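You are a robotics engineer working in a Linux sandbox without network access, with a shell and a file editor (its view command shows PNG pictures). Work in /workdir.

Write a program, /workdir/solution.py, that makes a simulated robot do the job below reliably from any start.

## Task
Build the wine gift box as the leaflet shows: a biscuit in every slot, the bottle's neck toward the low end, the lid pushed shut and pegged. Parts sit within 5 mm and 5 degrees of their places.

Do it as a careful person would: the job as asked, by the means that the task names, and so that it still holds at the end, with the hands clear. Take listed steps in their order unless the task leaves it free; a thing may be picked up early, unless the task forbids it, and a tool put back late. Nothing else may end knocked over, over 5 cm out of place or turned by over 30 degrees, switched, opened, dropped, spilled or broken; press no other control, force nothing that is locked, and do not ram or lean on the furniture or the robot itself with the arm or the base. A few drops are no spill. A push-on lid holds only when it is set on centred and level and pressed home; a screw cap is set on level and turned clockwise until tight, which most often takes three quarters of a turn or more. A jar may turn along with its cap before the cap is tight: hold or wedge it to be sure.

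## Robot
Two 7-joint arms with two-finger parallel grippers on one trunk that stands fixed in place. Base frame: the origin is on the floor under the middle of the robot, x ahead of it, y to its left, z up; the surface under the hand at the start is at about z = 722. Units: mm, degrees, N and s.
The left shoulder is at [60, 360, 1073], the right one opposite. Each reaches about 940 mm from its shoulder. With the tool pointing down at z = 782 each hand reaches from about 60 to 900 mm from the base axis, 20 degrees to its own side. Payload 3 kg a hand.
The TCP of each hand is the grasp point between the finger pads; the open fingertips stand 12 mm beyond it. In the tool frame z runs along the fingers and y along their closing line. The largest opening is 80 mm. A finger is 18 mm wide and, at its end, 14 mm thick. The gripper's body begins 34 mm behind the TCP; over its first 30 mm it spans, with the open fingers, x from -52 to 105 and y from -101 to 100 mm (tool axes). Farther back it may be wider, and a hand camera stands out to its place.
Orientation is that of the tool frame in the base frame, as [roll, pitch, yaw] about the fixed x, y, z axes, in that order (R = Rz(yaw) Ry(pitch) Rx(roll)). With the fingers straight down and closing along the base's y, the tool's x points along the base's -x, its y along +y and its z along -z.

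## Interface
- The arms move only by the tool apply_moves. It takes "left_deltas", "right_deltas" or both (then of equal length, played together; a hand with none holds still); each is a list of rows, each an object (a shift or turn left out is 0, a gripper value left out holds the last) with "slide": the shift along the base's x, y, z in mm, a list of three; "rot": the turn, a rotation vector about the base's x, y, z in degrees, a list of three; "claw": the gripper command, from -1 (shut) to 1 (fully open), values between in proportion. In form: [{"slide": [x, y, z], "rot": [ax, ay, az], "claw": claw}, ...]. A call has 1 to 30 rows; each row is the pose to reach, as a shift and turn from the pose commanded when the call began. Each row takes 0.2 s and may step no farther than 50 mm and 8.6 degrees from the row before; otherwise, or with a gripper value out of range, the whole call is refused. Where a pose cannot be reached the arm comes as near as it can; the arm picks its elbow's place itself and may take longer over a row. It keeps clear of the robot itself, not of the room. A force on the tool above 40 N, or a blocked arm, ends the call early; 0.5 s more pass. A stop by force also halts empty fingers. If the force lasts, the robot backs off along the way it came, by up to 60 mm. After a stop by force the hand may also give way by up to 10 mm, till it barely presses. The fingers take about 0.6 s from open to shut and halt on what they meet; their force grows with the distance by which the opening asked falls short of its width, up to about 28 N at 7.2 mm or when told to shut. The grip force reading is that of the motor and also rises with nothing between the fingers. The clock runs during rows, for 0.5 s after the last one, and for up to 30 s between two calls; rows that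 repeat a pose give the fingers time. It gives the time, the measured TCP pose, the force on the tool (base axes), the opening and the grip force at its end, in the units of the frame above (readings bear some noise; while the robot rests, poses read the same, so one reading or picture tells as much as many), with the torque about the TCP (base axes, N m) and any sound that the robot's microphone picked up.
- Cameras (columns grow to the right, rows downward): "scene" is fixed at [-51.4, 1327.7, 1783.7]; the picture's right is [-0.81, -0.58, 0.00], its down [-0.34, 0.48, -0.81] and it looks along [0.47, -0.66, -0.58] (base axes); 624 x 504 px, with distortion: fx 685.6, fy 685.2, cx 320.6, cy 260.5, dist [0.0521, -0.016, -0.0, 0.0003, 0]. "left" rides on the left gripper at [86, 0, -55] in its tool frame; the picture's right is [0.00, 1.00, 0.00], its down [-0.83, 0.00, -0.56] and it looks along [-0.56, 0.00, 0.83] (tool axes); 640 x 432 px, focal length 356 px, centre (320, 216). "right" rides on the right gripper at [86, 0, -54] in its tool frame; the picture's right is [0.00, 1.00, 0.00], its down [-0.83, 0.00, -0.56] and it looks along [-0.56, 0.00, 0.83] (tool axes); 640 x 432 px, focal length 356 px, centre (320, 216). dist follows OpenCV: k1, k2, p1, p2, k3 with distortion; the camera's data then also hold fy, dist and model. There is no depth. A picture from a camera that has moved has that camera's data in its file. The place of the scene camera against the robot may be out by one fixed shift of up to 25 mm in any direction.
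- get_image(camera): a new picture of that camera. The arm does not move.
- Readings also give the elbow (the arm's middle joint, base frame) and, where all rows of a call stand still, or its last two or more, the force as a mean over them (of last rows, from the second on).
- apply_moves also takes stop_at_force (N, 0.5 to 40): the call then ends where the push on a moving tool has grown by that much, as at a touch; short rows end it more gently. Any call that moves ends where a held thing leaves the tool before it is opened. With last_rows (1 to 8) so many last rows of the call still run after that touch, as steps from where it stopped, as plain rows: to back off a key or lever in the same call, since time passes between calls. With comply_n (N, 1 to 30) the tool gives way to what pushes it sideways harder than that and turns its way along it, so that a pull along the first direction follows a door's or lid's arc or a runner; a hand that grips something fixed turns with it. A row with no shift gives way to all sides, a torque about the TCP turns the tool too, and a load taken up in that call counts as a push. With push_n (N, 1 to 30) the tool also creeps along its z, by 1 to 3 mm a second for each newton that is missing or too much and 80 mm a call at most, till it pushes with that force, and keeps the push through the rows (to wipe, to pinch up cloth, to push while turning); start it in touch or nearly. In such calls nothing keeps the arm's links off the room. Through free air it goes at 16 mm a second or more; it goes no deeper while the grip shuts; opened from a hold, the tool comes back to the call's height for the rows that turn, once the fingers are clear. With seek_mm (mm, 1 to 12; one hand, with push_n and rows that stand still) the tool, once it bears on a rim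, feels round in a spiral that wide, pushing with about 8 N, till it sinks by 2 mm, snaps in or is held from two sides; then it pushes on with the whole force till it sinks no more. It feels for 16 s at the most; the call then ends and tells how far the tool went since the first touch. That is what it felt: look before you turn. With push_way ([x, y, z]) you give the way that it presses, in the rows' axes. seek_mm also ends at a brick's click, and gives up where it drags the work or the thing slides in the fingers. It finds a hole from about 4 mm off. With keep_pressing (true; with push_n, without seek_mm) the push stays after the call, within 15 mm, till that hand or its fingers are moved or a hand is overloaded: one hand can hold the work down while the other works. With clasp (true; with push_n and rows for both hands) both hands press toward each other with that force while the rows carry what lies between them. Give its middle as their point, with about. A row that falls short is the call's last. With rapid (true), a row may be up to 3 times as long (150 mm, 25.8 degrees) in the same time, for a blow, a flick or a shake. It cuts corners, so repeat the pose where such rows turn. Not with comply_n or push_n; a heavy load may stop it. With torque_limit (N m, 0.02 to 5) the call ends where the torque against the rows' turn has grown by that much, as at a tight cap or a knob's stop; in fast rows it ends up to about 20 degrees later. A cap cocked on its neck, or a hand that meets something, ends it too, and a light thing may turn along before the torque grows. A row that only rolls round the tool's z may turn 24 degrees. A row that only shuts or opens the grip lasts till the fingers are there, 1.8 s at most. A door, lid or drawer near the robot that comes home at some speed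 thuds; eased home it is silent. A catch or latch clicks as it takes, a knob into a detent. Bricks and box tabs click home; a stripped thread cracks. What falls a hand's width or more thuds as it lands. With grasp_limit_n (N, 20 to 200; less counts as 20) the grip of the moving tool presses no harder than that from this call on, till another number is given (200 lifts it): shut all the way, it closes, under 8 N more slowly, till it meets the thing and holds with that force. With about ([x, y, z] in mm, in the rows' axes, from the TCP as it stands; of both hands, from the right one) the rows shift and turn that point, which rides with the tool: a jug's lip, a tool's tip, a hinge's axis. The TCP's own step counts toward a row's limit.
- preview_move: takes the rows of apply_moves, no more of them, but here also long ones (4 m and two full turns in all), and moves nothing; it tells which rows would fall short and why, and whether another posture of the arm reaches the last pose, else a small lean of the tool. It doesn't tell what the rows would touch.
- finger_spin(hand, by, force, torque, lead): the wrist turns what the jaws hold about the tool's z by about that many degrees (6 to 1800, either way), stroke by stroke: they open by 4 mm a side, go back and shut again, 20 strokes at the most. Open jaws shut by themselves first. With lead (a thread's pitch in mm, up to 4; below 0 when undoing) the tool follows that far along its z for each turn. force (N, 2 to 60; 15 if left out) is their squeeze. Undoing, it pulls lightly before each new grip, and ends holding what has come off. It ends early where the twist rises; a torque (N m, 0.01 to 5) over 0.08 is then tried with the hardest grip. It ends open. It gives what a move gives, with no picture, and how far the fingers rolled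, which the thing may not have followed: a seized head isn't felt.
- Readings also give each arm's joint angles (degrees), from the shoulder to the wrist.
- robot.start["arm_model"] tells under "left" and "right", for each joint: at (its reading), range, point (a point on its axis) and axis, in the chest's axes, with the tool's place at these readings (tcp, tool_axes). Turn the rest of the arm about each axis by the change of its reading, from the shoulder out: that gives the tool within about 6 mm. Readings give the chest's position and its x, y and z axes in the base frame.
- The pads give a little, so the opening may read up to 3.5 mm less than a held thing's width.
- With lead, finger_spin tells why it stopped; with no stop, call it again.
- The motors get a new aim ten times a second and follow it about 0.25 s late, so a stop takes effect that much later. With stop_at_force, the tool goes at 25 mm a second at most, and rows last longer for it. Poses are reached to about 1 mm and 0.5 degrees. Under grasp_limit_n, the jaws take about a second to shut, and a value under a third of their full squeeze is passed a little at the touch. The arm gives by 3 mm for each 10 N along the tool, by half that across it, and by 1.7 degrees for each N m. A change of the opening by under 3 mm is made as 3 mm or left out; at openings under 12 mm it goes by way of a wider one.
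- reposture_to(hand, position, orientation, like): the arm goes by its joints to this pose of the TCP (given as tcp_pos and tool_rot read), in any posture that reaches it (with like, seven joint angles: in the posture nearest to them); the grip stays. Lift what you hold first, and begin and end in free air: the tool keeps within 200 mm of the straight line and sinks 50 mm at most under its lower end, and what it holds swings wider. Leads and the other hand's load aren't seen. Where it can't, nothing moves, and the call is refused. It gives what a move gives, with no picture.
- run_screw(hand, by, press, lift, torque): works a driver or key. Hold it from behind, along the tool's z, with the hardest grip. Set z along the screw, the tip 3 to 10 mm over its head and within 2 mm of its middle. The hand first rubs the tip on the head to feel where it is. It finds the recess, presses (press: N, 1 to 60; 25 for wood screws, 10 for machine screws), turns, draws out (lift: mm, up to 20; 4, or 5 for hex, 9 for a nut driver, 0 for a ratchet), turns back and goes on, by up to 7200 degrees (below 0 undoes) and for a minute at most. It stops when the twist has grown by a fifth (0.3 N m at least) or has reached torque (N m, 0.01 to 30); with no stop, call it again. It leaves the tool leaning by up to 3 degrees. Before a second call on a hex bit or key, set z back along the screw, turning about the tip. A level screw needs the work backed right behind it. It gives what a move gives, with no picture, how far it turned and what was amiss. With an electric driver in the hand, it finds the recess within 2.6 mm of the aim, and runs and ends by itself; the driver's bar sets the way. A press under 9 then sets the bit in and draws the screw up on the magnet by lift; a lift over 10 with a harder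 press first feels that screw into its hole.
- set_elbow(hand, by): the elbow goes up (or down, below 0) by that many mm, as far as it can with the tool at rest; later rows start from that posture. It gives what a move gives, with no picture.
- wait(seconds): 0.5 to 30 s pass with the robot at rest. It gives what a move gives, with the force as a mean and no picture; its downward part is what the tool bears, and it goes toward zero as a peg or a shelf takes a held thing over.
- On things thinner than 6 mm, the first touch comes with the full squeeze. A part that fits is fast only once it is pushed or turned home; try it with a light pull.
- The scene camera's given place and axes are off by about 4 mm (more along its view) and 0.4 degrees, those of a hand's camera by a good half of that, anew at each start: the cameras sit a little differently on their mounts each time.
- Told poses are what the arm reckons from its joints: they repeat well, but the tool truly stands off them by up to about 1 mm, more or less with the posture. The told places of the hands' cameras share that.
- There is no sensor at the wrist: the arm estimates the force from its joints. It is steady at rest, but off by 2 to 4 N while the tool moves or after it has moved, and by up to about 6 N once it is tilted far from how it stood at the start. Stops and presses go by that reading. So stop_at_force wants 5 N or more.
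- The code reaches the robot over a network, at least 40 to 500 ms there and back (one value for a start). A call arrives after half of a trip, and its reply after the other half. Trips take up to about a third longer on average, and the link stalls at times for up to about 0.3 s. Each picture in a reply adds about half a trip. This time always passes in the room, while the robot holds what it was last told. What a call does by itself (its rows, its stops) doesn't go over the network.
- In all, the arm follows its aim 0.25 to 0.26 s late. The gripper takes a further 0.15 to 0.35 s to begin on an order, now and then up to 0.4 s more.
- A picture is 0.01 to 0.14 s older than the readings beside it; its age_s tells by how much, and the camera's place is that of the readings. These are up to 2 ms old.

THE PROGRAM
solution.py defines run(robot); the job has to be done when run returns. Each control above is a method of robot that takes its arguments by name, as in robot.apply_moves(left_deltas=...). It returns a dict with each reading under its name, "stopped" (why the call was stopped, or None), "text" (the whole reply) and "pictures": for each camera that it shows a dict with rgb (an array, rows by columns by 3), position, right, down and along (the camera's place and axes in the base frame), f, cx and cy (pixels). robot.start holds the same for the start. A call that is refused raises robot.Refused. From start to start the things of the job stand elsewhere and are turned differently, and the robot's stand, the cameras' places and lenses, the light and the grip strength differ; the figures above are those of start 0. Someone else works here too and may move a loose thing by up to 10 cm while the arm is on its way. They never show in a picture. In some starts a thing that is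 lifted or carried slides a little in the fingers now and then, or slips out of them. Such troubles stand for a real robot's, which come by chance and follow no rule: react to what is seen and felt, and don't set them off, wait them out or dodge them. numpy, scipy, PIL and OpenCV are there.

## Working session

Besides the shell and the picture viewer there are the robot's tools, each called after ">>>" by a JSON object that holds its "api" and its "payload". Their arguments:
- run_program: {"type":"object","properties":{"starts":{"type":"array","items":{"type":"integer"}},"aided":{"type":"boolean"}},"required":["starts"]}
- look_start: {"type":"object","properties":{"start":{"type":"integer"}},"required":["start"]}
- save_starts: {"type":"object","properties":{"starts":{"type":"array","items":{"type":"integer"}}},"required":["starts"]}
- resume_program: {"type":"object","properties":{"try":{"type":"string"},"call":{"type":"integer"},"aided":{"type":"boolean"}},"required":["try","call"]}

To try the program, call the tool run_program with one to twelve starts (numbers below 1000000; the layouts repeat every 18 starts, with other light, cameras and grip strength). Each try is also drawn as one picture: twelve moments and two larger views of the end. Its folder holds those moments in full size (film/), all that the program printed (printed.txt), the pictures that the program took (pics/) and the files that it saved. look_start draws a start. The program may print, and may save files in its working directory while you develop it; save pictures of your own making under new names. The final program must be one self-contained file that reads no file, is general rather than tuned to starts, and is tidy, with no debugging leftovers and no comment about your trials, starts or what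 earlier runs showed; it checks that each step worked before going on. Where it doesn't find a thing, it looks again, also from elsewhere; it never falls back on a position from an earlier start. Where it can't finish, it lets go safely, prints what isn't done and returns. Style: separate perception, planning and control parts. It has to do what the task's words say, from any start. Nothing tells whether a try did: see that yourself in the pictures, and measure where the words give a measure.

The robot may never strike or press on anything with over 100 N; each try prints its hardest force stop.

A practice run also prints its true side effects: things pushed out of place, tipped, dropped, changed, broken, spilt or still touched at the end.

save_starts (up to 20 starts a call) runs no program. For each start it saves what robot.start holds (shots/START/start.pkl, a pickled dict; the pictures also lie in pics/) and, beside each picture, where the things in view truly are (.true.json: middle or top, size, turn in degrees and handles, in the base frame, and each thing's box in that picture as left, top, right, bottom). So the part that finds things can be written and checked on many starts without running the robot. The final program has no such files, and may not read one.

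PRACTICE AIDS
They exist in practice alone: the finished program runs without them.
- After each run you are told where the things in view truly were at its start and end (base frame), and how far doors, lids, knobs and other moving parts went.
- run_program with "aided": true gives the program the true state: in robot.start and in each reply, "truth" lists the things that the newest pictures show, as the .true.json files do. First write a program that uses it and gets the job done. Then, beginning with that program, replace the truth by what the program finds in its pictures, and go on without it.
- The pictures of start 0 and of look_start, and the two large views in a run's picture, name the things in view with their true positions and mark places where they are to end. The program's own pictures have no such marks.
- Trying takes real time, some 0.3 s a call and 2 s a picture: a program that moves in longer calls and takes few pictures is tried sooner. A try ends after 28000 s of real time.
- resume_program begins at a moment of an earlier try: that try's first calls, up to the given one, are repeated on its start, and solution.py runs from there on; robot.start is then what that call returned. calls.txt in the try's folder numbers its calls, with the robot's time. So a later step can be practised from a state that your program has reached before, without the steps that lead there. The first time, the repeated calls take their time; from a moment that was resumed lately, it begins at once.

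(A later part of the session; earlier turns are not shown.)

```bash
cd /workdir && cat src/d_plan.py src/e_hand.py
```

```text
# ======================================================================================
# Planning: the kit, where each part belongs, and how a hand gets there
# ======================================================================================

TABLE_Z = 722.0
DOWN = pose(roll=180, yaw=180)
WRIST_YAWS = (-190.0, 100.0)
LEANS = (0, -12, 12, -25, 25, -33, 33, 42)
SHOULDERS = {"left": np.array([60.0, 360.0, 1073.0]), "right": np.array([60.0, -360.0, 1073.0])}
ARM_LENGTH, WRIST_BEHIND, WRIST_ASIDE = 713.0, 207.0, 88.0
SHELF_ROWS = (480, 550, 620, 690)       # on the table, along the board's y
LOWEST_IN_BOX = 59.5            # the tool's height when the hand's body is just over the rim
LID_X, LID_STARTED = 7.7, 118.0     # its place when shut, and how deep the right hand feeds it


def tool_pose(x=0.0, y=0.0, z=0.0, yaw=0.0, lean=0.0):
    """Fingers down; at yaw 0 the camera is on the robot's side, and a positive lean raises it."""
    return pose(x, y, z, pitch=lean, yaw=yaw) @ DOWN


def tool_yaw(tool):
    """The tool's yaw, counted round the middle of the wrist's range."""
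    return wrapped(heading(tool @ pose(yaw=90)) - 90 - np.mean(WRIST_YAWS)) + np.mean(WRIST_YAWS)


def within_reach(arm, tool):
    """Whether the wrist is near enough to the shoulder, and within its range of turning."""
    shoulder = place(inv(tool), SHOULDERS[arm])
    stretch = np.hypot(shoulder[2] + WRIST_BEHIND, norm(shoulder[:2]) - WRIST_ASIDE)
    return stretch < ARM_LENGTH and WRIST_YAWS[0] < tool_yaw(tool) < WRIST_YAWS[1]


def leaned(grip, lean, back=5.0):
    """A grip turned about a point of the pads this far behind the fingertips, which come no lower than before."""
    rise = back * np.cos(np.radians(lean)) + 9 * abs(np.sin(np.radians(lean))) - back
    return moved(grip @ pose(z=12 - back, pitch=lean) @ pose(z=back - 12), rise * Z)


def viewpoint(mount, target, bearing, elevation, distance):
    """The tool's pose from which its camera looks along the bearing and down at a point."""
    tool = tool_pose(yaw=bearing, lean=elevation - 61)
    sight = pose(pitch=elevation, yaw=bearing)[:3, 0]
    return moved(tool, target - distance * sight - (tool @ mount)[:3, 3])


def headroom(points, bodies, margin):
    """How high the points are over the table and over all that stands under them, or within the margin of that."""
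    room = points[:, 2].min() - TABLE_Z
    for shape, frame in bodies:
        local = place(inv(frame), points)
        for _, low, high in shape.blocks:
            over = ((local[:, :2] > low[:2] - margin) & (local[:, :2] < high[:2] + margin)).all(1)
            if over.any():
                room = min(room, local[over, 2].min() - high[2])
    return room


def is_free(arm, tool, hull, bodies, margin):
    """Whether the arm reaches a pose in which the hull, given in the tool's frame, touches nothing."""
    return within_reach(arm, tool) and headroom(place(tool, hull), bodies, margin) > 0.8


def crossing(start, goal):
    """Poses from one to the other that keep the wrist within its range."""
    if abs(tool_yaw(goal) - tool_yaw(start)) < 150:
        return [start, goal]
    return [start, tool_pose(*(start[:3, 3] + goal[:3, 3]) / 2, (tool_yaw(start) + tool_yaw(goal)) / 2), goal]


def route(hull, start, goal, bodies, clearance):
    """Poses that lead up, across and down, so that the hull, given in the tool's frame, passes over all bodies."""
    across = crossing(at_height(start, 0), at_height(goal, 0))
    height = 0.0
    for first, last in zip(across, across[1:]):
        step = difference(first, last)
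        for share in np.linspace(0, 1, 2 + int(norm(step[:3]) / 16 + norm(step[3:]) / 5)):
            height = max(height, clearance - headroom(place(moved(first, share * step), hull), bodies, 10.0))
    path = [start, *crossing(*(at_height(end, max(height, end[2, 3])) for end in (start, goal))), goal]
    return [frame for last, frame in zip(path, path[1:]) if norm(difference(last, frame)) > 0.01] or [goal]


@dataclass(eq=False)
class Place:
    """Where a part is put. It meets a rim or slot at each gate, a height over its final one."""
    base: object                # the part that it is put on
    frame: np.ndarray
    gates: tuple = ()
    release: float = 0.0        # the height at which the hand can go no deeper and lets go
    watched: bool = True        # by the other hand's camera, too
    snug: float = 0.0           # the shift across the part that takes up its play
    tolerance: float = 4.0


@dataclass
class Stance:
    """One way for a part to rest, and how it then looks and is taken."""
    shape: Shape
    grip: np.ndarray = None     # the tool's pose, in the part's frame
    width: float = 0.0          # between the fingers
    turns: tuple = (0,)         # the turns about z that leave it the same
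    upright: np.ndarray = None  # of a fallen part, the frame that it has when it stands
    leeway: tuple = (-5 * Z, -10 * Z)       # shifts of the tool, in its own axes, that still give a grip


@dataclass(eq=False)
class Part:
    name: str
    home: np.ndarray            # its holder, in the board's frame
    stances: list               # standing, and fallen over if it can be stood up again
    seat: Place = None
    clearance: float = 28.0     # kept under it while it is carried
    pace: float = 65.0          # slow enough for it to stay upright if it should slip out
    easing: float = 10.0        # how far the fingers open to let it go
    frame: np.ndarray = None    # where it is thought to be
    fallen: bool = False
    seated: bool = False

    stance = property(lambda self: self.stances[self.fallen])
    shape = property(lambda self: self.stance.shape)
    width = property(lambda self: self.stance.width)
    opening = property(lambda self: min(self.width + (14 if self.width < 12 else 22), 80))
    letting_go = property(lambda self: self.width + self.easing)

    def alike(self, frame, other):
        """The pose that the part could as well be said to have, and that is turned least from the other."""
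        frames = (frame @ pose(yaw=turn) for turn in self.stance.turns)
        return min(frames, key=lambda one: norm(offset(other, one)[3:]))


class Kit:
    """The parts, in the leaflet's order, and what is known of them."""

    def __init__(self):
        both = (0, 180)
        self.board = Part("board", pose(), [Stance(BOARD)])
        self.bottom = box = Part("bottom", pose(75, 0, BOTTOM_THICKNESS, yaw=-90), [Stance(BOTTOM, turns=both)])
        slots = [(SIDE_SLOT_X, SIDE_Y, 180), (END_X, 0, 90), (SIDE_SLOT_X, -SIDE_Y, 0),
                 (-SIDE_SLOT_X, SIDE_Y, 180), (-END_X, 0, 90), (-SIDE_SLOT_X, -SIDE_Y, 180)]
        stances = [Stance(BISCUIT, tool_pose(z=15), 4, both),
                   Stance(FALLEN_BISCUIT, tool_pose(z=11.3), 56, both, pose(0, 0, 0, -90, 0, 90), (5 * X, -2.5 * X))]
        self.biscuits = [
            Part(f"biscuit {k + 1}", pose(-50, 34 * k - 55, 15.2), stances,
                 Place(box, pose(x, y, -1, yaw=yaw), (SLOT_DEPTH,), watched=False), clearance=9, pace=45)
            for k, (x, y, yaw) in enumerate(slots)]
        self.sides = [
            Part(name, pose(0, home), [Stance(SIDE, tool_pose(0, -1.25, 80), 17.5)],
                 Place(box, seat, (BISCUIT_Z,), snug=-1.1, tolerance=7), clearance=38)
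            for name, home, seat in (("far side", 250.3, pose(0, SIDE_Y, yaw=180)),
                                     ("near side", 195.3, pose(0, -SIDE_Y)))]
        self.ends = [
            Part(name, pose(75 * way, 308), [Stance(shape, tool_pose(z=height), 15, both)],
                 Place(box, pose(END_X * way, yaw=90), (RIM_Z, BISCUIT_Z)))
            for name, shape, way, height in (("tall end", TALL_END, -1, 84), ("low end", LOW_END, 1, 68))]
        self.yokes = [
            Part(name, pose(75 * way, 365), [Stance(shape, tool_pose(x, 0, height), 9, both)],
                 Place(box, pose(YOKE_X * way, yaw=90), (RIM_Z, RIM_Z - EAR_Z), LOWEST_IN_BOX - height))
            for name, shape, way, x, height in (("body yoke", BODY_YOKE, -1, -33, 41),
                                                ("neck yoke", NECK_YOKE, 1, -28, 57))]
        self.bottle = Part("bottle", pose(0, -215, 35), [Stance(BOTTLE, tool_pose(-42, 0, 8), 57)],
                           Place(box, pose(1.5, 0, 40.4), (78,), 34), easing=2.5)
        self.lid = Part("lid", pose(0, -335, 14), [Stance(LID, tool_pose(66, 0, 21), 18)],
                        Place(box, pose(LID_X, 0, GROOVE_Z[0])))
        stances = [Stance(PEG, tool_pose(z=31), 15.8, (0, -30, 30, -60, 60, -90, 90, -120, -150, 180)),
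                   Stance(FALLEN_PEG, tool_pose(z=5.6), 15.8, upright=pose(PEG_HEAD, pitch=-90))]
        self.peg = Part("peg", pose(*PEG_HOLE, RACK_HEIGHT - PIN_LENGTH), stances,
                        Place(box, pose(END_X, 0, GROOVE_Z[0] + 6 - PIN_LENGTH, yaw=90), (PIN_LENGTH,)), clearance=14)
        self.peg_holder = Place(self.board, self.peg.home, (PIN_LENGTH,), watched=False)
        self.lid_started = Place(box, pose(HALF_LENGTH + LID_HALF_LENGTH - LID_STARTED, 0, GROOVE_Z[0]), tolerance=25)
        self.plates = [*self.sides, *self.ends, *self.yokes]
        self.order = [*self.biscuits, *self.plates, self.bottle, self.lid, self.peg]
        self.parts = [self.board, self.bottom, *self.order]

    def as_delivered(self):
        """The board with all parts in their holders, as one shape."""
        return Group([(part.shape, part.home) for part in self.parts if part is not self.peg], np.eye(4))

    def lay_out(self, board):
        for part in self.parts[:-1]:
            part.frame = board @ part.home

    def joined(self, base):
        """A part and all that is seated on it."""
        return [base] + [part for part in self.order if part.seated and part.seat.base is base]

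    def assembly(self, base, firm=False):
        """A part with all that is seated on it as one shape, and the bodies that are left.

        The firm shape of the box leaves out all that can creep along it.
        """
        members = [base, *self.ends, *self.sides] if firm else self.joined(base)
        shapes = [part.shape.lengthwise() if firm and part in self.sides else part.shape for part in members]
        return Group(zip(shapes, (part.frame for part in members)), base.frame), self.bodies(*members)

    def relocate(self, base, frame):
        change = frame @ inv(base.frame)
        for part in self.joined(base):
            part.frame = change @ part.frame

    def bodies(self, *without):
        return [(part.shape, part.frame) for part in self.parts if part not in without and part.frame is not None]

    def surfaces(self):
        """The heights of the table, the board, and the rack and bottom on it."""
        board = self.board.frame[2, 3]
        return board - BOARD_THICKNESS, board, board + (RACK_HEIGHT + BOTTOM_THICKNESS) / 2

    def resting_poses(self, views, whole, shape, middle, others):
        """The likely poses round a point of a whole that rests on this shape, on a surface or on the low holders."""
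        return [guess for z in self.surfaces()
                for guess in candidates(views, whole, np.r_[middle[:2], z + shape.foot], 140, 2.5, 20)
                if -4 < headroom(place(guess, shape.hull()), others, -2.5) < 20]

    def walls(self, x, z):
        """The points of the far and the near side's inner faces at this place along the box, in the box's frame."""
        return [place(inv(self.bottom.frame) @ side.frame, (x * side.seat.frame[0, 0], 7.5, z)) for side in self.sides]

    def target(self, part, where, rise=0.0):
        """The part's pose at a height over its place; between the sides it is centred on them as they stand."""
        frame = moved(where.frame, rise * Z)
        if where is part.seat and part in (*self.ends, *self.yokes):
            far, near = self.walls(frame[0, 3], np.clip(rise + EAR_Z, 0, RIM_Z))
            frame[1, 3] = (far[1] + near[1]) / 2
            if part in self.yokes:
                frame = pose((far[0] + near[0]) / 2, *frame[1:3, 3], yaw=np.degrees(np.arctan2(*(far - near)[1::-1])))
        return where.base.frame @ frame

    def misfit(self, part, where):
        """The shift and turn by which a part is off its place."""
        goal = self.target(part, where)
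        return offset(goal, part.alike(part.frame, goal))

    def in_place(self, part, where):
        shift, turn = np.split(self.misfit(part, where), 2)
        return norm(shift) < where.tolerance and norm(turn[:2] if part is self.peg else turn) < 4.5

    def heights(self, part, where):
        """How high over its place each end of the part's foot is."""
        reach = min(part.shape.hull()[:, 0].max(), SIDE_SLOT_X)
        return place(inv(self.target(part, where)) @ part.frame, [reach * X, -reach * X])[:, 2]

    def settle(self, part, where):
        """Notes that a part is in its place. Once seated, only a side has room to stand elsewhere along the box."""
        part.seated = where is part.seat
        free = (part in self.sides, 0, 0, 0, 0, 0) if part.seated else (1, 1, 0, 0, 0, 1)
        part.frame = self.target(part, where) @ nudge(self.misfit(part, where) * free)

    def flush(self, way):
        """Notes that the sides, with the yokes in them, stand out no longer at the tall end (-1) or the low end (1)."""
        for side, wall in zip(self.sides, self.walls(0, 0)):
            side.frame = moved(side.frame, -way * max(way * wall[0], 0) * self.bottom.frame[:3, 0])
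        for yoke in self.yokes:
            if yoke.seated:
                self.settle(yoke, yoke.seat)

    def shelf(self, part, resting):
        """Where a part that was taken from a resting pose is set down for the time being."""
        frame = inv(self.board.frame) @ resting
        if part in self.plates:
            rows = [pose(-45, y, -BOARD_THICKNESS, yaw=180 * round(heading(frame) / 180)) for y in SHELF_ROWS]
            taken = place(inv(self.board.frame), [other[:3, 3] for _, other in self.bodies(part)])
            frame = max(rows, key=lambda row: (np.abs(taken - row[:3, 3])[:, :2] > (165, 45)).any(1).all())
        elif part is self.peg:
            frame = pose(-130, 10, part.shape.foot, yaw=heading(frame))
        return Place(self.board, frame, watched=False, tolerance=15)

    def perches(self, part):
        """Places on top of the sides where a fallen part can be stood up: only so high can the hand lie level."""
        height = RIM_Z + part.stances[0].shape.foot
        return [Place(side, pose(x, -1, height, yaw=yaw) @ inv(part.stance.upright), watched=False)
                for side, x, yaw in product(self.sides, (-40, 40, -125, 125), (0, 90, 180, 270))]

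    def grips(self, arm, part, places, *without):
        """The grips with which the hand touches nothing else, here or at one of the places, the best first.

        Each comes with its place and with the part's pose, named so that the grip is the same at the place.
        The last ones are off the best spot, or leave it to the sense of touch whether there is room.
        """
        taking, leaving = hand_shape(part.opening).hull(), hand_shape(part.letting_go).hull()
        bodies, turns, margin = self.bodies(part, *without), part.stance.turns, -0.5 if part is self.bottle else 1.5
        flips = (0, 180) if len(turns) == 1 else (0,)
        for shift, slack, lean, turn, flip in product((0 * Z, *part.stance.leeway), (0, 3), LEANS, turns, flips):
            grip = leaned(part.stance.grip @ pose(yaw=flip), lean, 10 if part.fallen else 5) @ pose(*shift)
            if is_free(arm, moved(part.frame @ pose(yaw=turn) @ grip, slack * Z), taking, bodies, 1.5):
                for where, spin in product(places, turns):
                    goal = moved(where.base.frame @ where.frame, (where.release + slack) * Z)
                    if is_free(arm, goal @ pose(yaw=spin) @ grip, leaving, bodies, margin):
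                        yield where, part.frame @ pose(yaw=turn - spin), pose(yaw=spin) @ grip

    def hindrances(self, arm, part, where):
        """The loose parts that have to be set aside, and can be, before the hand has room to take this part."""
        places = self.perches(part) if part.fallen else [where]
        loose = [other for other in self.plates if other is not part and not other.seated]
        best = next(self.grips(arm, part, places, *loose), None)
        if best is None or any(self.grips(arm, part, places)):
            return []
        hand = place(best[1] @ best[2], hand_shape(part.opening).hull())
        return [other for other in loose if headroom(hand, [(other.shape, other.frame)], 1.5) < 0.8
                and any(self.grips("left", other, [self.shelf(other, other.frame)]))]

    def peg_in_the_way(self):
        """Whether the peg stands so near the bottom that it hinders the work or is shut in by the finished box."""
        finished = deepcopy(self)
        finished.bottom.frame = moved(self.bottom.frame, self.pull())
        finished.parts = [finished.board, *finished.sides, finished.peg]
        for side in finished.sides:
            side.frame = finished.target(side, side.seat)
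        beside = np.abs(place(inv(self.bottom.frame), self.peg.frame[:3, 3])[:2]) - (HALF_LENGTH, HALF_WIDTH)
        return beside.max() < 50 or not any(finished.grips("left", finished.peg, [finished.peg.seat]))

    def pull(self):
        """The shift that brings the bottom up to the biscuit rack, where the arm reaches all its slots."""
        return self.board.frame[:3, 0] * (52.5 - place(inv(self.board.frame), self.bottom.frame[:3, 3])[0])


# ======================================================================================
# Control: one hand
# ======================================================================================

ROW_TIME, ROWS_PER_CALL = 0.2, 30
LAG_NOISE = np.array([0.8, 0.8, 1.2, 0.25, 0.25, 0.25])
ALONG_PADS = np.array([1, 0, 1, 0, 1, 0])       # the shifts and the turn that a part can make between the pads


class Trouble(Exception):
    """The job cannot go on."""


class Mishap(Trouble):
    """A step went wrong in a way that another try may mend."""


class Hand:
    """Moves one hand. It keeps the pose that it has commanded, tool, and the one that the arm reports, actual."""

    def __init__(self, robot, name):
        self.robot, self.name = robot, name
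        self.load = None            # the part in the fingers
        self.hold = np.eye(4)       # its pose in the tool's frame
        self.taken_from = None      # its pose before that
        self.reading = robot.start
        self.tool = self.actual
        self.mount = inv(self.tool) @ camera_pose(robot.start["pictures"][name])

    def note(self, reply):
        self.reading = {**self.reading, **reply}
        if self.load:
            self.load.frame = self.actual @ self.hold

    @property
    def actual(self):
        return pose(*self.reading[self.name + "_tcp_pos"], *self.reading[self.name + "_tool_rot"])

    @property
    def eased(self):
        """The commanded pose, shifted as far as the hand is held off it."""
        lag = difference(self.tool, self.actual)[:3]
        return moved(self.tool, lag - np.clip(lag, -0.6, 0.6))

    @property
    def gap(self):
        return self.reading[self.name + "_finger_gap"]

    def hull(self, gap=0.0):
        """Points on the hand and on its load, in the tool's frame."""
        points = hand_shape(max(gap, self.gap)).hull()
        return np.r_[points, place(self.hold, self.load.shape.hull())] if self.load else points

    def rows(self, frames):
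        rows, turn = [], np.zeros(3)
        for frame in frames:
            shift, rot = np.split(difference(self.tool, frame), 2)
            turn = min((rot, rot - 360 * unit(rot)), key=lambda option: norm(option - turn))
            rows.append({"slide": shift.tolist(), "rot": turn.tolist()})
        return rows

    def reaches(self, goals):
        """Whether the arm can follow these poses, with a little to spare."""
        rows = self.rows([moved(goal, 4 * X) for goal in goals])
        return "fall short" not in self.robot.preview_move(**{self.name + "_deltas": rows})["text"]

    def play(self, frames, gap=None, **options):
        """Runs one call through these poses; returns whether the hand got to the last."""
        rows = self.rows(frames)
        if gap is not None:
            rows[0]["claw"] = float(np.clip(gap / 40 - 1, -1, 1))
        self.note(self.robot.apply_moves(**{self.name + "_deltas": rows}, **options))
        text, step = self.reading["text"], difference(self.tool, frames[-1])
        arrived = not self.reading["stopped"] and "out of reach" not in text
        if arrived:
            self.tool = frames[-1]
        elif "row's line" in text and norm(step[3:]) < 0.5:
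            way = unit(step[:3])
            self.tool = moved(self.tool, way * (difference(self.tool, self.actual)[:3] @ way))
        else:
            self.tool = self.actual
        trace(self, rows, options)  #D
        if self.load and self.gap < max(0.4 * self.load.width, self.load.width - 6):
            part, self.load = self.load, None
            part.frame = levelled(part.frame)
            raise Mishap(f"the {part.name} slipped out of the fingers")
        return arrived

    def follow(self, goals, speed=200.0, turn=40.0, rest=0, gap=None, **options):
        """Moves through the poses on straight lines; returns whether the hand got to the last."""
        path = [self.tool]
        for goal in goals:
            start = path[-1]
            step = difference(start, goal)
            count = int(np.ceil(max(norm(step[:3]) / speed, norm(step[3:]) / turn, 1e-3) / ROW_TIME))
            paces = np.r_[0.3, 0.7, np.ones(count - 2), 0.7, 0.3] if count > 2 else np.ones(count)
            path += [moved(start, share * step) for share in np.cumsum(paces) / paces.sum()]
        path += path[-1:] * rest
        return all(self.play(path[first:first + ROWS_PER_CALL], gap if first == 1 else None, **options)
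                   for first in range(1, len(path), ROWS_PER_CALL))

    def move(self, *goals, **options):
        """Moves through free air."""
        if not self.follow(goals, **options):
            raise Mishap(f"the {self.name} hand was stopped: {self.reading['stopped'] or 'out of reach'}")
        lag = difference(self.tool, self.actual)
        self.tool = moved(self.tool, lag - np.clip(lag, -LAG_NOISE, LAG_NOISE))

    def rise(self, height, speed=70.0):
        self.move(moved(self.tool, height * Z), speed=speed, rest=1)

    def touch(self, goal, speed, force, via=()):
        """Moves slowly till the force is met; returns how far the hand stays short of the goal."""
        way = unit(difference(self.tool, goal)[:3])
        self.follow([*via, goal], speed=speed, turn=8.0, stop_at_force=force)
        return difference(self.actual, goal)[:3] @ way

    def steer(self, point, goal):
        """Shifts the hand till, by the readings, a point that rides with the tool is at the goal."""
        for _ in range(4):
            miss = goal - place(self.actual, point)
            if norm(miss) < 0.45:
                break
            self.move(moved(self.tool, miss), speed=20, rest=2)

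    def open(self, gap):
        self.load = None
        self.play([self.tool], gap)

    def close_on(self, part, grip):
        """Shuts the fingers, which centre a part between their pads; returns whether they hold it."""
        any(self.play([self.tool], 0.0) for _ in range(3))
        self.play([self.tool] * 2)
        if -3.6 <= self.gap - part.width <= 1.5 and self.gap > 0.45 * part.width:
            self.load, self.taken_from = part, part.frame
            self.hold = nudge(offset(self.actual, part.frame @ grip) * ALONG_PADS) @ inv(grip)
        return self.load is part

    def picture(self):
        self.note(self.robot.get_image(camera=self.name))
        return self.reading["pictures"][self.name]
```

```bash
cd /workdir && cat src/f_eyes.py
```

```text
# ======================================================================================
# Control: both arms, and looking with their cameras
# ======================================================================================

RESTS = {"left": tool_pose(480, 420, 1000), "right": tool_pose(480, -300, 1000, yaw=30)}
OVERVIEWS = [tool_pose(x, y, 1030, lean=12) for x, y in ((640, 450), (640, 30), (640, 240), (590, -110), (640, 680))]
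MOUTH_VIEWS = [tool_pose(55, 0, 140, 0, -10), tool_pose(90, -50, 140, 90, -10)]     # in the box's frame
END_VIEWS = [tool_pose(114, 0, 135, 180), tool_pose(150, -10, 135, 125)]
CALIBRATION_VIEWS = [(0, 70, 230), (0, 56, 170), (0, 35, 200), (45, 60, 190), (85, 60, 190), (85, 80, 200),
                     (-45, 60, 190), (-90, 40, 200), (-90, 65, 190), (-150, 75, 220)]


class Arms:
    """Moves the hands over the kit and keeps what is known of the kit up to date."""

    def __init__(self, robot):
        self.left, self.right = Hand(robot, "left"), Hand(robot, "right")
        self.kit = Kit()

    def path(self, hand, start, goal, gap=0.0):
        clearance = hand.load.clearance if hand.load else 14.0
        return route(hand.hull(gap), start, goal, self.kit.bodies(hand.load), clearance)

    def travel(self, hand, goal, gap=None):
        pace = dict(speed=hand.load.pace, turn=25) if hand.load else {}
        hand.move(*self.path(hand, hand.tool, goal, gap or 0.0), gap=gap, rest=2, **pace)

    def retire(self, hand):
        if norm(difference(hand.tool, RESTS[hand.name])) > 10:
            self.travel(hand, RESTS[hand.name])

    def face(self, hand, target, bearing, elevation, distance):
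        """Turns a camera on a point; returns whether the arm reaches so far."""
        goal = viewpoint(hand.mount, target, bearing, elevation, distance)
        goal = moved(goal, Z * max(0, 15 - headroom(place(goal, hand.hull(80)), self.kit.bodies(hand.load), 10)))
        if not (within_reach(hand.name, goal) and hand.reaches(self.path(hand, hand.tool, goal))):
            return False
        self.travel(hand, goal, gap=None if hand.load else 80)
        return True

    def look(self, hand):
        picture = hand.picture()
        keep(self, hand, picture)  #D
        hands = [(hand_shape(each.gap, margin=2), each.actual) for each in (self.left, self.right)]
        return View(picture, hand.actual, hand.mount, hands)

    def look_round(self, target, distance):
        """Pictures of a point by the left camera, from one side after another."""
        bearing = np.degrees(np.arctan2(*(target - SHOULDERS["left"])[1::-1]))
        for turn, elevations in ((0, (65, 45)), (50, (60, 45)), (-50, (60, 45)), (90, (75,)), (-90, (75,))):
            if any(self.face(self.left, target, bearing + turn, elevation, distance) for elevation in elevations):
                yield self.look(self.left)

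    def survey(self):
        """Finds the board, the bottom and the peg, and calibrates the left camera on the bottom."""
        kit, hand = self.kit, self.left
        self.retire(self.right)
        views, delivered = [], kit.as_delivered()
        for goal in OVERVIEWS:
            hand.move(at_height(hand.tool, max(hand.tool[2, 3], 1000)), goal, rest=2)
            views.append(self.look(hand))
            if len(views) > 1:
                middle = np.array([650, 150, TABLE_Z + BOARD_THICKNESS])
                guesses = candidates(views, delivered, middle, 400, 5, 2, tops_only=True)
                fit = best_fit(views, delivered, guesses, (10, 10, 10, 0, 0, 2))
                show("kit", fit)  #D
                if fit.good(0.45, 200):
                    break
        else:
            raise Trouble("the parts board was not found")
        kit.lay_out(fit.frame)
        if not self.refit(kit.bottom, views, (8, 8, 6, 0, 0, 3)):
            self.find(kit.bottom)
        views += self.calibrate()
        for view in views:
            view.mount = hand.mount
        bottom = kit.bottom.frame
        kit.lay_out(fit_shape(views, delivered, fit.frame, (10, 10, 10, 0, 0, 1)).frame)
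        kit.bottom.frame = bottom
        log("board", v6(kit.board.frame), "bottom", v6(bottom), "mount", v6(hand.mount))  #D
        self.find_peg(views)
        self.calibrate_right()

    def calibrate(self):
        bottom, hand = self.kit.bottom, self.left
        middle = bottom.frame[:3, 3] - 20 * X
        views = [self.look(hand) for angles in CALIBRATION_VIEWS if self.face(hand, middle, *angles)]
        for spread in ((10, 10, 10, 0.6, 0.6, 2), (2, 2, 2, 0.3, 0.3, 0.5)):
            fits = [fit_shape([view], BOTTOM, bottom.frame, spread, self.kit.bodies(bottom)) for view in views]
            fits = [fit for fit in fits if fit.good(0.6, 30)]
            if len(fits) < 5:
                raise Trouble("the bottom was not seen well enough")
            hand.mount, bottom.frame = calibrate(hand.mount, fits)
            for view in views:
                view.mount = hand.mount
        for fit in fits: show("cal", fit, bottom.frame)  #D
        return views

    def calibrate_right(self):
        """Finds the right camera's mount from a picture of the bottom."""
        hand, bottom = self.right, self.kit.bottom
        self.retire(self.left)
        for bearing, elevation in ((55, 45), (35, 55), (75, 45)):
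            if self.face(hand, bottom.frame[:3, 3], bearing, elevation, 260):
                view = self.look(hand)
                if self.register(view, bottom, 10):
                    hand.mount = view.mount
                    return self.retire(hand)
        raise Trouble("the right camera does not see the bottom")

    def refit(self, part, views, spread, support=0.45, firm=False):
        """Fits a part, with all that is seated on it, near where it is thought to be; returns whether it is there."""
        whole, others = self.kit.assembly(part, firm)
        fit = fit_shape(views, whole, part.frame, spread, others)
        show(part.name, fit, part.frame); truth(part.name.split()[-1])  #D
        if fit.good(support):
            self.kit.relocate(part, fit.frame)
        return fit.good(support)

    def recognise(self, base, view):
        """Fits the bottom or the board to one view, farther off as well if it is not seen clearly near by."""
        near, far = (5, 5, 1.5, 0, 0, 2), (25, 25, 1.5, 0, 0, 6)
        return any(self.refit(base, [view], *terms) for terms in ((near, 0.6), (far, 0.6), (near, 0.45)))

    def refit_sides(self, views, along=3.0):
        for side in self.kit.sides:
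            self.refit(side, views, (along, 1, 0.5, 1.5, 0.2, 0.5))

    def register(self, view, base, spread, firm=False):
        """Corrects a view's camera so that it sees the base where that is thought to be."""
        whole, others = self.kit.assembly(base, firm)
        fit = fit_shape([view], whole, base.frame, (spread, spread, spread, 0.6, 0.6, 0.6), others)
        show("register", fit, base.frame)  #D
        if fit.good(0.4, 25):
            view.mount = inv(view.tool) @ base.frame @ inv(fit.frame) @ view.camera
        return fit.good(0.4, 25)

    def search(self, views, part, middle, hints):
        """For each of a part's stances its best fit round a point, or at one of the hinted poses."""
        kit = self.kit
        whole, others = kit.assembly(part)
        if part in kit.biscuits:
            surfaces = [*kit.surfaces(), *(hint[2, 3] - BISCUIT.foot for hint in hints)]
            known = [other.frame for other in kit.biscuits if other is not part]
            return biscuit_fits(views, middle, surfaces, known, others)
        resting = kit.resting_poses(views, whole, part.shape, middle, others)
        leaning = [hint @ pose(roll=roll) for hint in hints for roll in (0, -11, 11)]
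        return [max(best_fit(views, whole, resting, (4, 4, 4, 3, 2, 4), others),
                    best_fit(views, whole, leaning, (6, 6, 4, 6, 3, 3), others), key=merit)]

    def find(self, part, hints=()):
        """Looks for a part that is not where it was thought to be: round there, and then round each hinted pose."""
        kit, hints = self.kit, [part.frame, *hints]
        self.retire(self.right)
        if part is kit.peg:
            return self.find_peg([], hints)
        part.fallen = False
        for middle in (hint[:3, 3] for hint in hints):
            views = []
            for view in self.look_round(np.r_[middle[:2], kit.surfaces()[2]], 290):
                views.append(view)
                fits = self.search(views, part, middle, hints) if len(views) > 1 else [Fit(part.frame)]
                for fit in fits * (len(views) > 1): show("find " + part.name, fit)  #D
                if len(views) > 1: truth(part.name.split()[-1])  #D
                fit = max(fits, key=merit)
                if fit.good(0.6, 16) or fit.good(0.35 if part is kit.bottom else 0.5, 150):
                    part.fallen = fit is not fits[0]
                    return kit.relocate(part, part.alike(fit.frame, part.frame))
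        raise Trouble(f"the {part.name} was not found")

    def red_places(self, views):
        """The points where these views, and then new overviews, show something of the peg's colour."""
        kit, hand = self.kit, self.left
        for goal in [None, *OVERVIEWS]:
            if goal is not None:
                self.travel(hand, goal, gap=80)
                views = [self.look(hand)]
            spots = [spot for view in views for spot in red_spots(view, kit.board.frame[2, 3] + PEG_HEAD)
                     if not view.hidden(spot[None], [(BOTTLE, kit.bottle.frame)])[0]]
            while spots:
                spot = max(spots, key=lambda one: sum(norm(one - other) < 20 for other in spots))
                yield np.median([other for other in spots if norm(spot - other) < 20], axis=0)
                spots = [other for other in spots if norm(spot - other) >= 20]

    def find_peg(self, views, hints=()):
        """Looks for the peg under each hinted pose and then wherever its colour shows; measures it from near by."""
        kit, peg = self.kit, self.kit.peg
        others, points = kit.bodies(peg), [hint[:3, 3] for hint in hints]
        under = [point - headroom(point[None], others, 0) * Z for point in points]
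        surfaces = [*kit.surfaces(), *(point[2] for point in (*points, *under))]
        for middle in chain(under, self.red_places(views)):
            standing, lying = peg_fits(list(islice(self.look_round(middle, 170), 2)), middle, surfaces, others)
            show("peg", standing); show("peg lying", lying); truth("peg")  #D
            fit = max(standing, lying, key=merit)
            if fit.good(0.55, 12):
                peg.frame, peg.fallen = fit.frame, fit is lying
                return
        raise Trouble("the peg was not found")

    def see_box(self, tools):
        """Measures the box and its sides from these poses of the left hand, in the box's frame; returns the views."""
        kit, hand = self.kit, self.left
        goals, views = [kit.bottom.frame @ tool for tool in tools], []
        for goal in sorted(goals, key=lambda tool: norm(difference(hand.tool, tool))):
            self.travel(hand, goal, gap=80)
            views.append(self.look(hand))
        (whole, others), near = kit.assembly(kit.bottom), (6, 5, 1.5, 0, 0, 2)
        along = [kit.bottom.frame @ pose(x) for x in range(-40, 41, 20)]
        dragged = best_fit(views, whole, along, (12, *near[1:]), others)
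        if dragged.good() and merit(dragged) > 1.25 * merit(fit_shape(views, whole, kit.bottom.frame, near, others)):
            show("DRAGGED", dragged, kit.bottom.frame)  #D
            kit.relocate(kit.bottom, dragged.frame)
        if not self.refit(kit.bottom, views, near, firm=True):
            self.find(kit.bottom)
        views = [view for view in views if self.register(view, kit.bottom, 2, firm=True)]
        self.refit_sides(views, along=6)
        return views

    def see_lid(self):
        """Measures the lid at the mouth of its grooves, or part of the way in."""
        kit, lid = self.kit, self.kit.lid
        views, tilted = self.see_box(MOUTH_VIEWS), [lid.frame @ pose(pitch=pitch) for pitch in (0, -4, 4, -8)]
        fit = track(views, LID, lid.frame, (5, 5, 5, 1, 1.5, 1.5), tilted, (12, 6, 10, 1, 3, 2), kit.bodies(lid),
                    pose(-LID_HALF_LENGTH, 0, 6))
        show("lid", fit, lid.frame); truth("lid"); log("   lid in box", offset(kit.target(lid, lid.seat), fit.frame))  #D
        if not fit.good(0.45):
            raise Mishap("the lid is not seen")
        lid.frame = fit.frame

    def see_shut_lid(self):
        """Measures how far the lid stands out over the low end."""
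        kit, lid = self.kit, self.kit.lid
        views = self.see_box(END_VIEWS)
        lid.frame = kit.target(lid, lid.seat) @ pose(kit.misfit(lid, lid.seat)[0])
        if not self.refit(lid, views, (20, 1.5, 0.3, 0, 0, 0.4), 0.35):
            self.see_lid()
        log("   lid in box", offset(kit.target(lid, lid.seat), lid.frame))  #D

    def brace(self, way):
        """Pushes the sides flush with the open left fingers, at the tall end (-1) or the low end (1), and stays."""
        kit, hand = self.kit, self.left
        flush = kit.bottom.frame @ tool_pose(way * (HALF_LENGTH + 9.3), 0, 72, 90 + 90 * way)
        beside = flush @ pose(12)
        self.travel(hand, moved(beside, 40 * Z), gap=80)
        if hand.touch(beside, 25, 12) < 3 and hand.touch(flush, 12, 12) < 1.5:
            kit.flush(way)

    def unbrace(self):
        self.left.move(self.left.tool @ pose(6), moved(self.left.tool @ pose(6), 45 * Z), speed=50)
```

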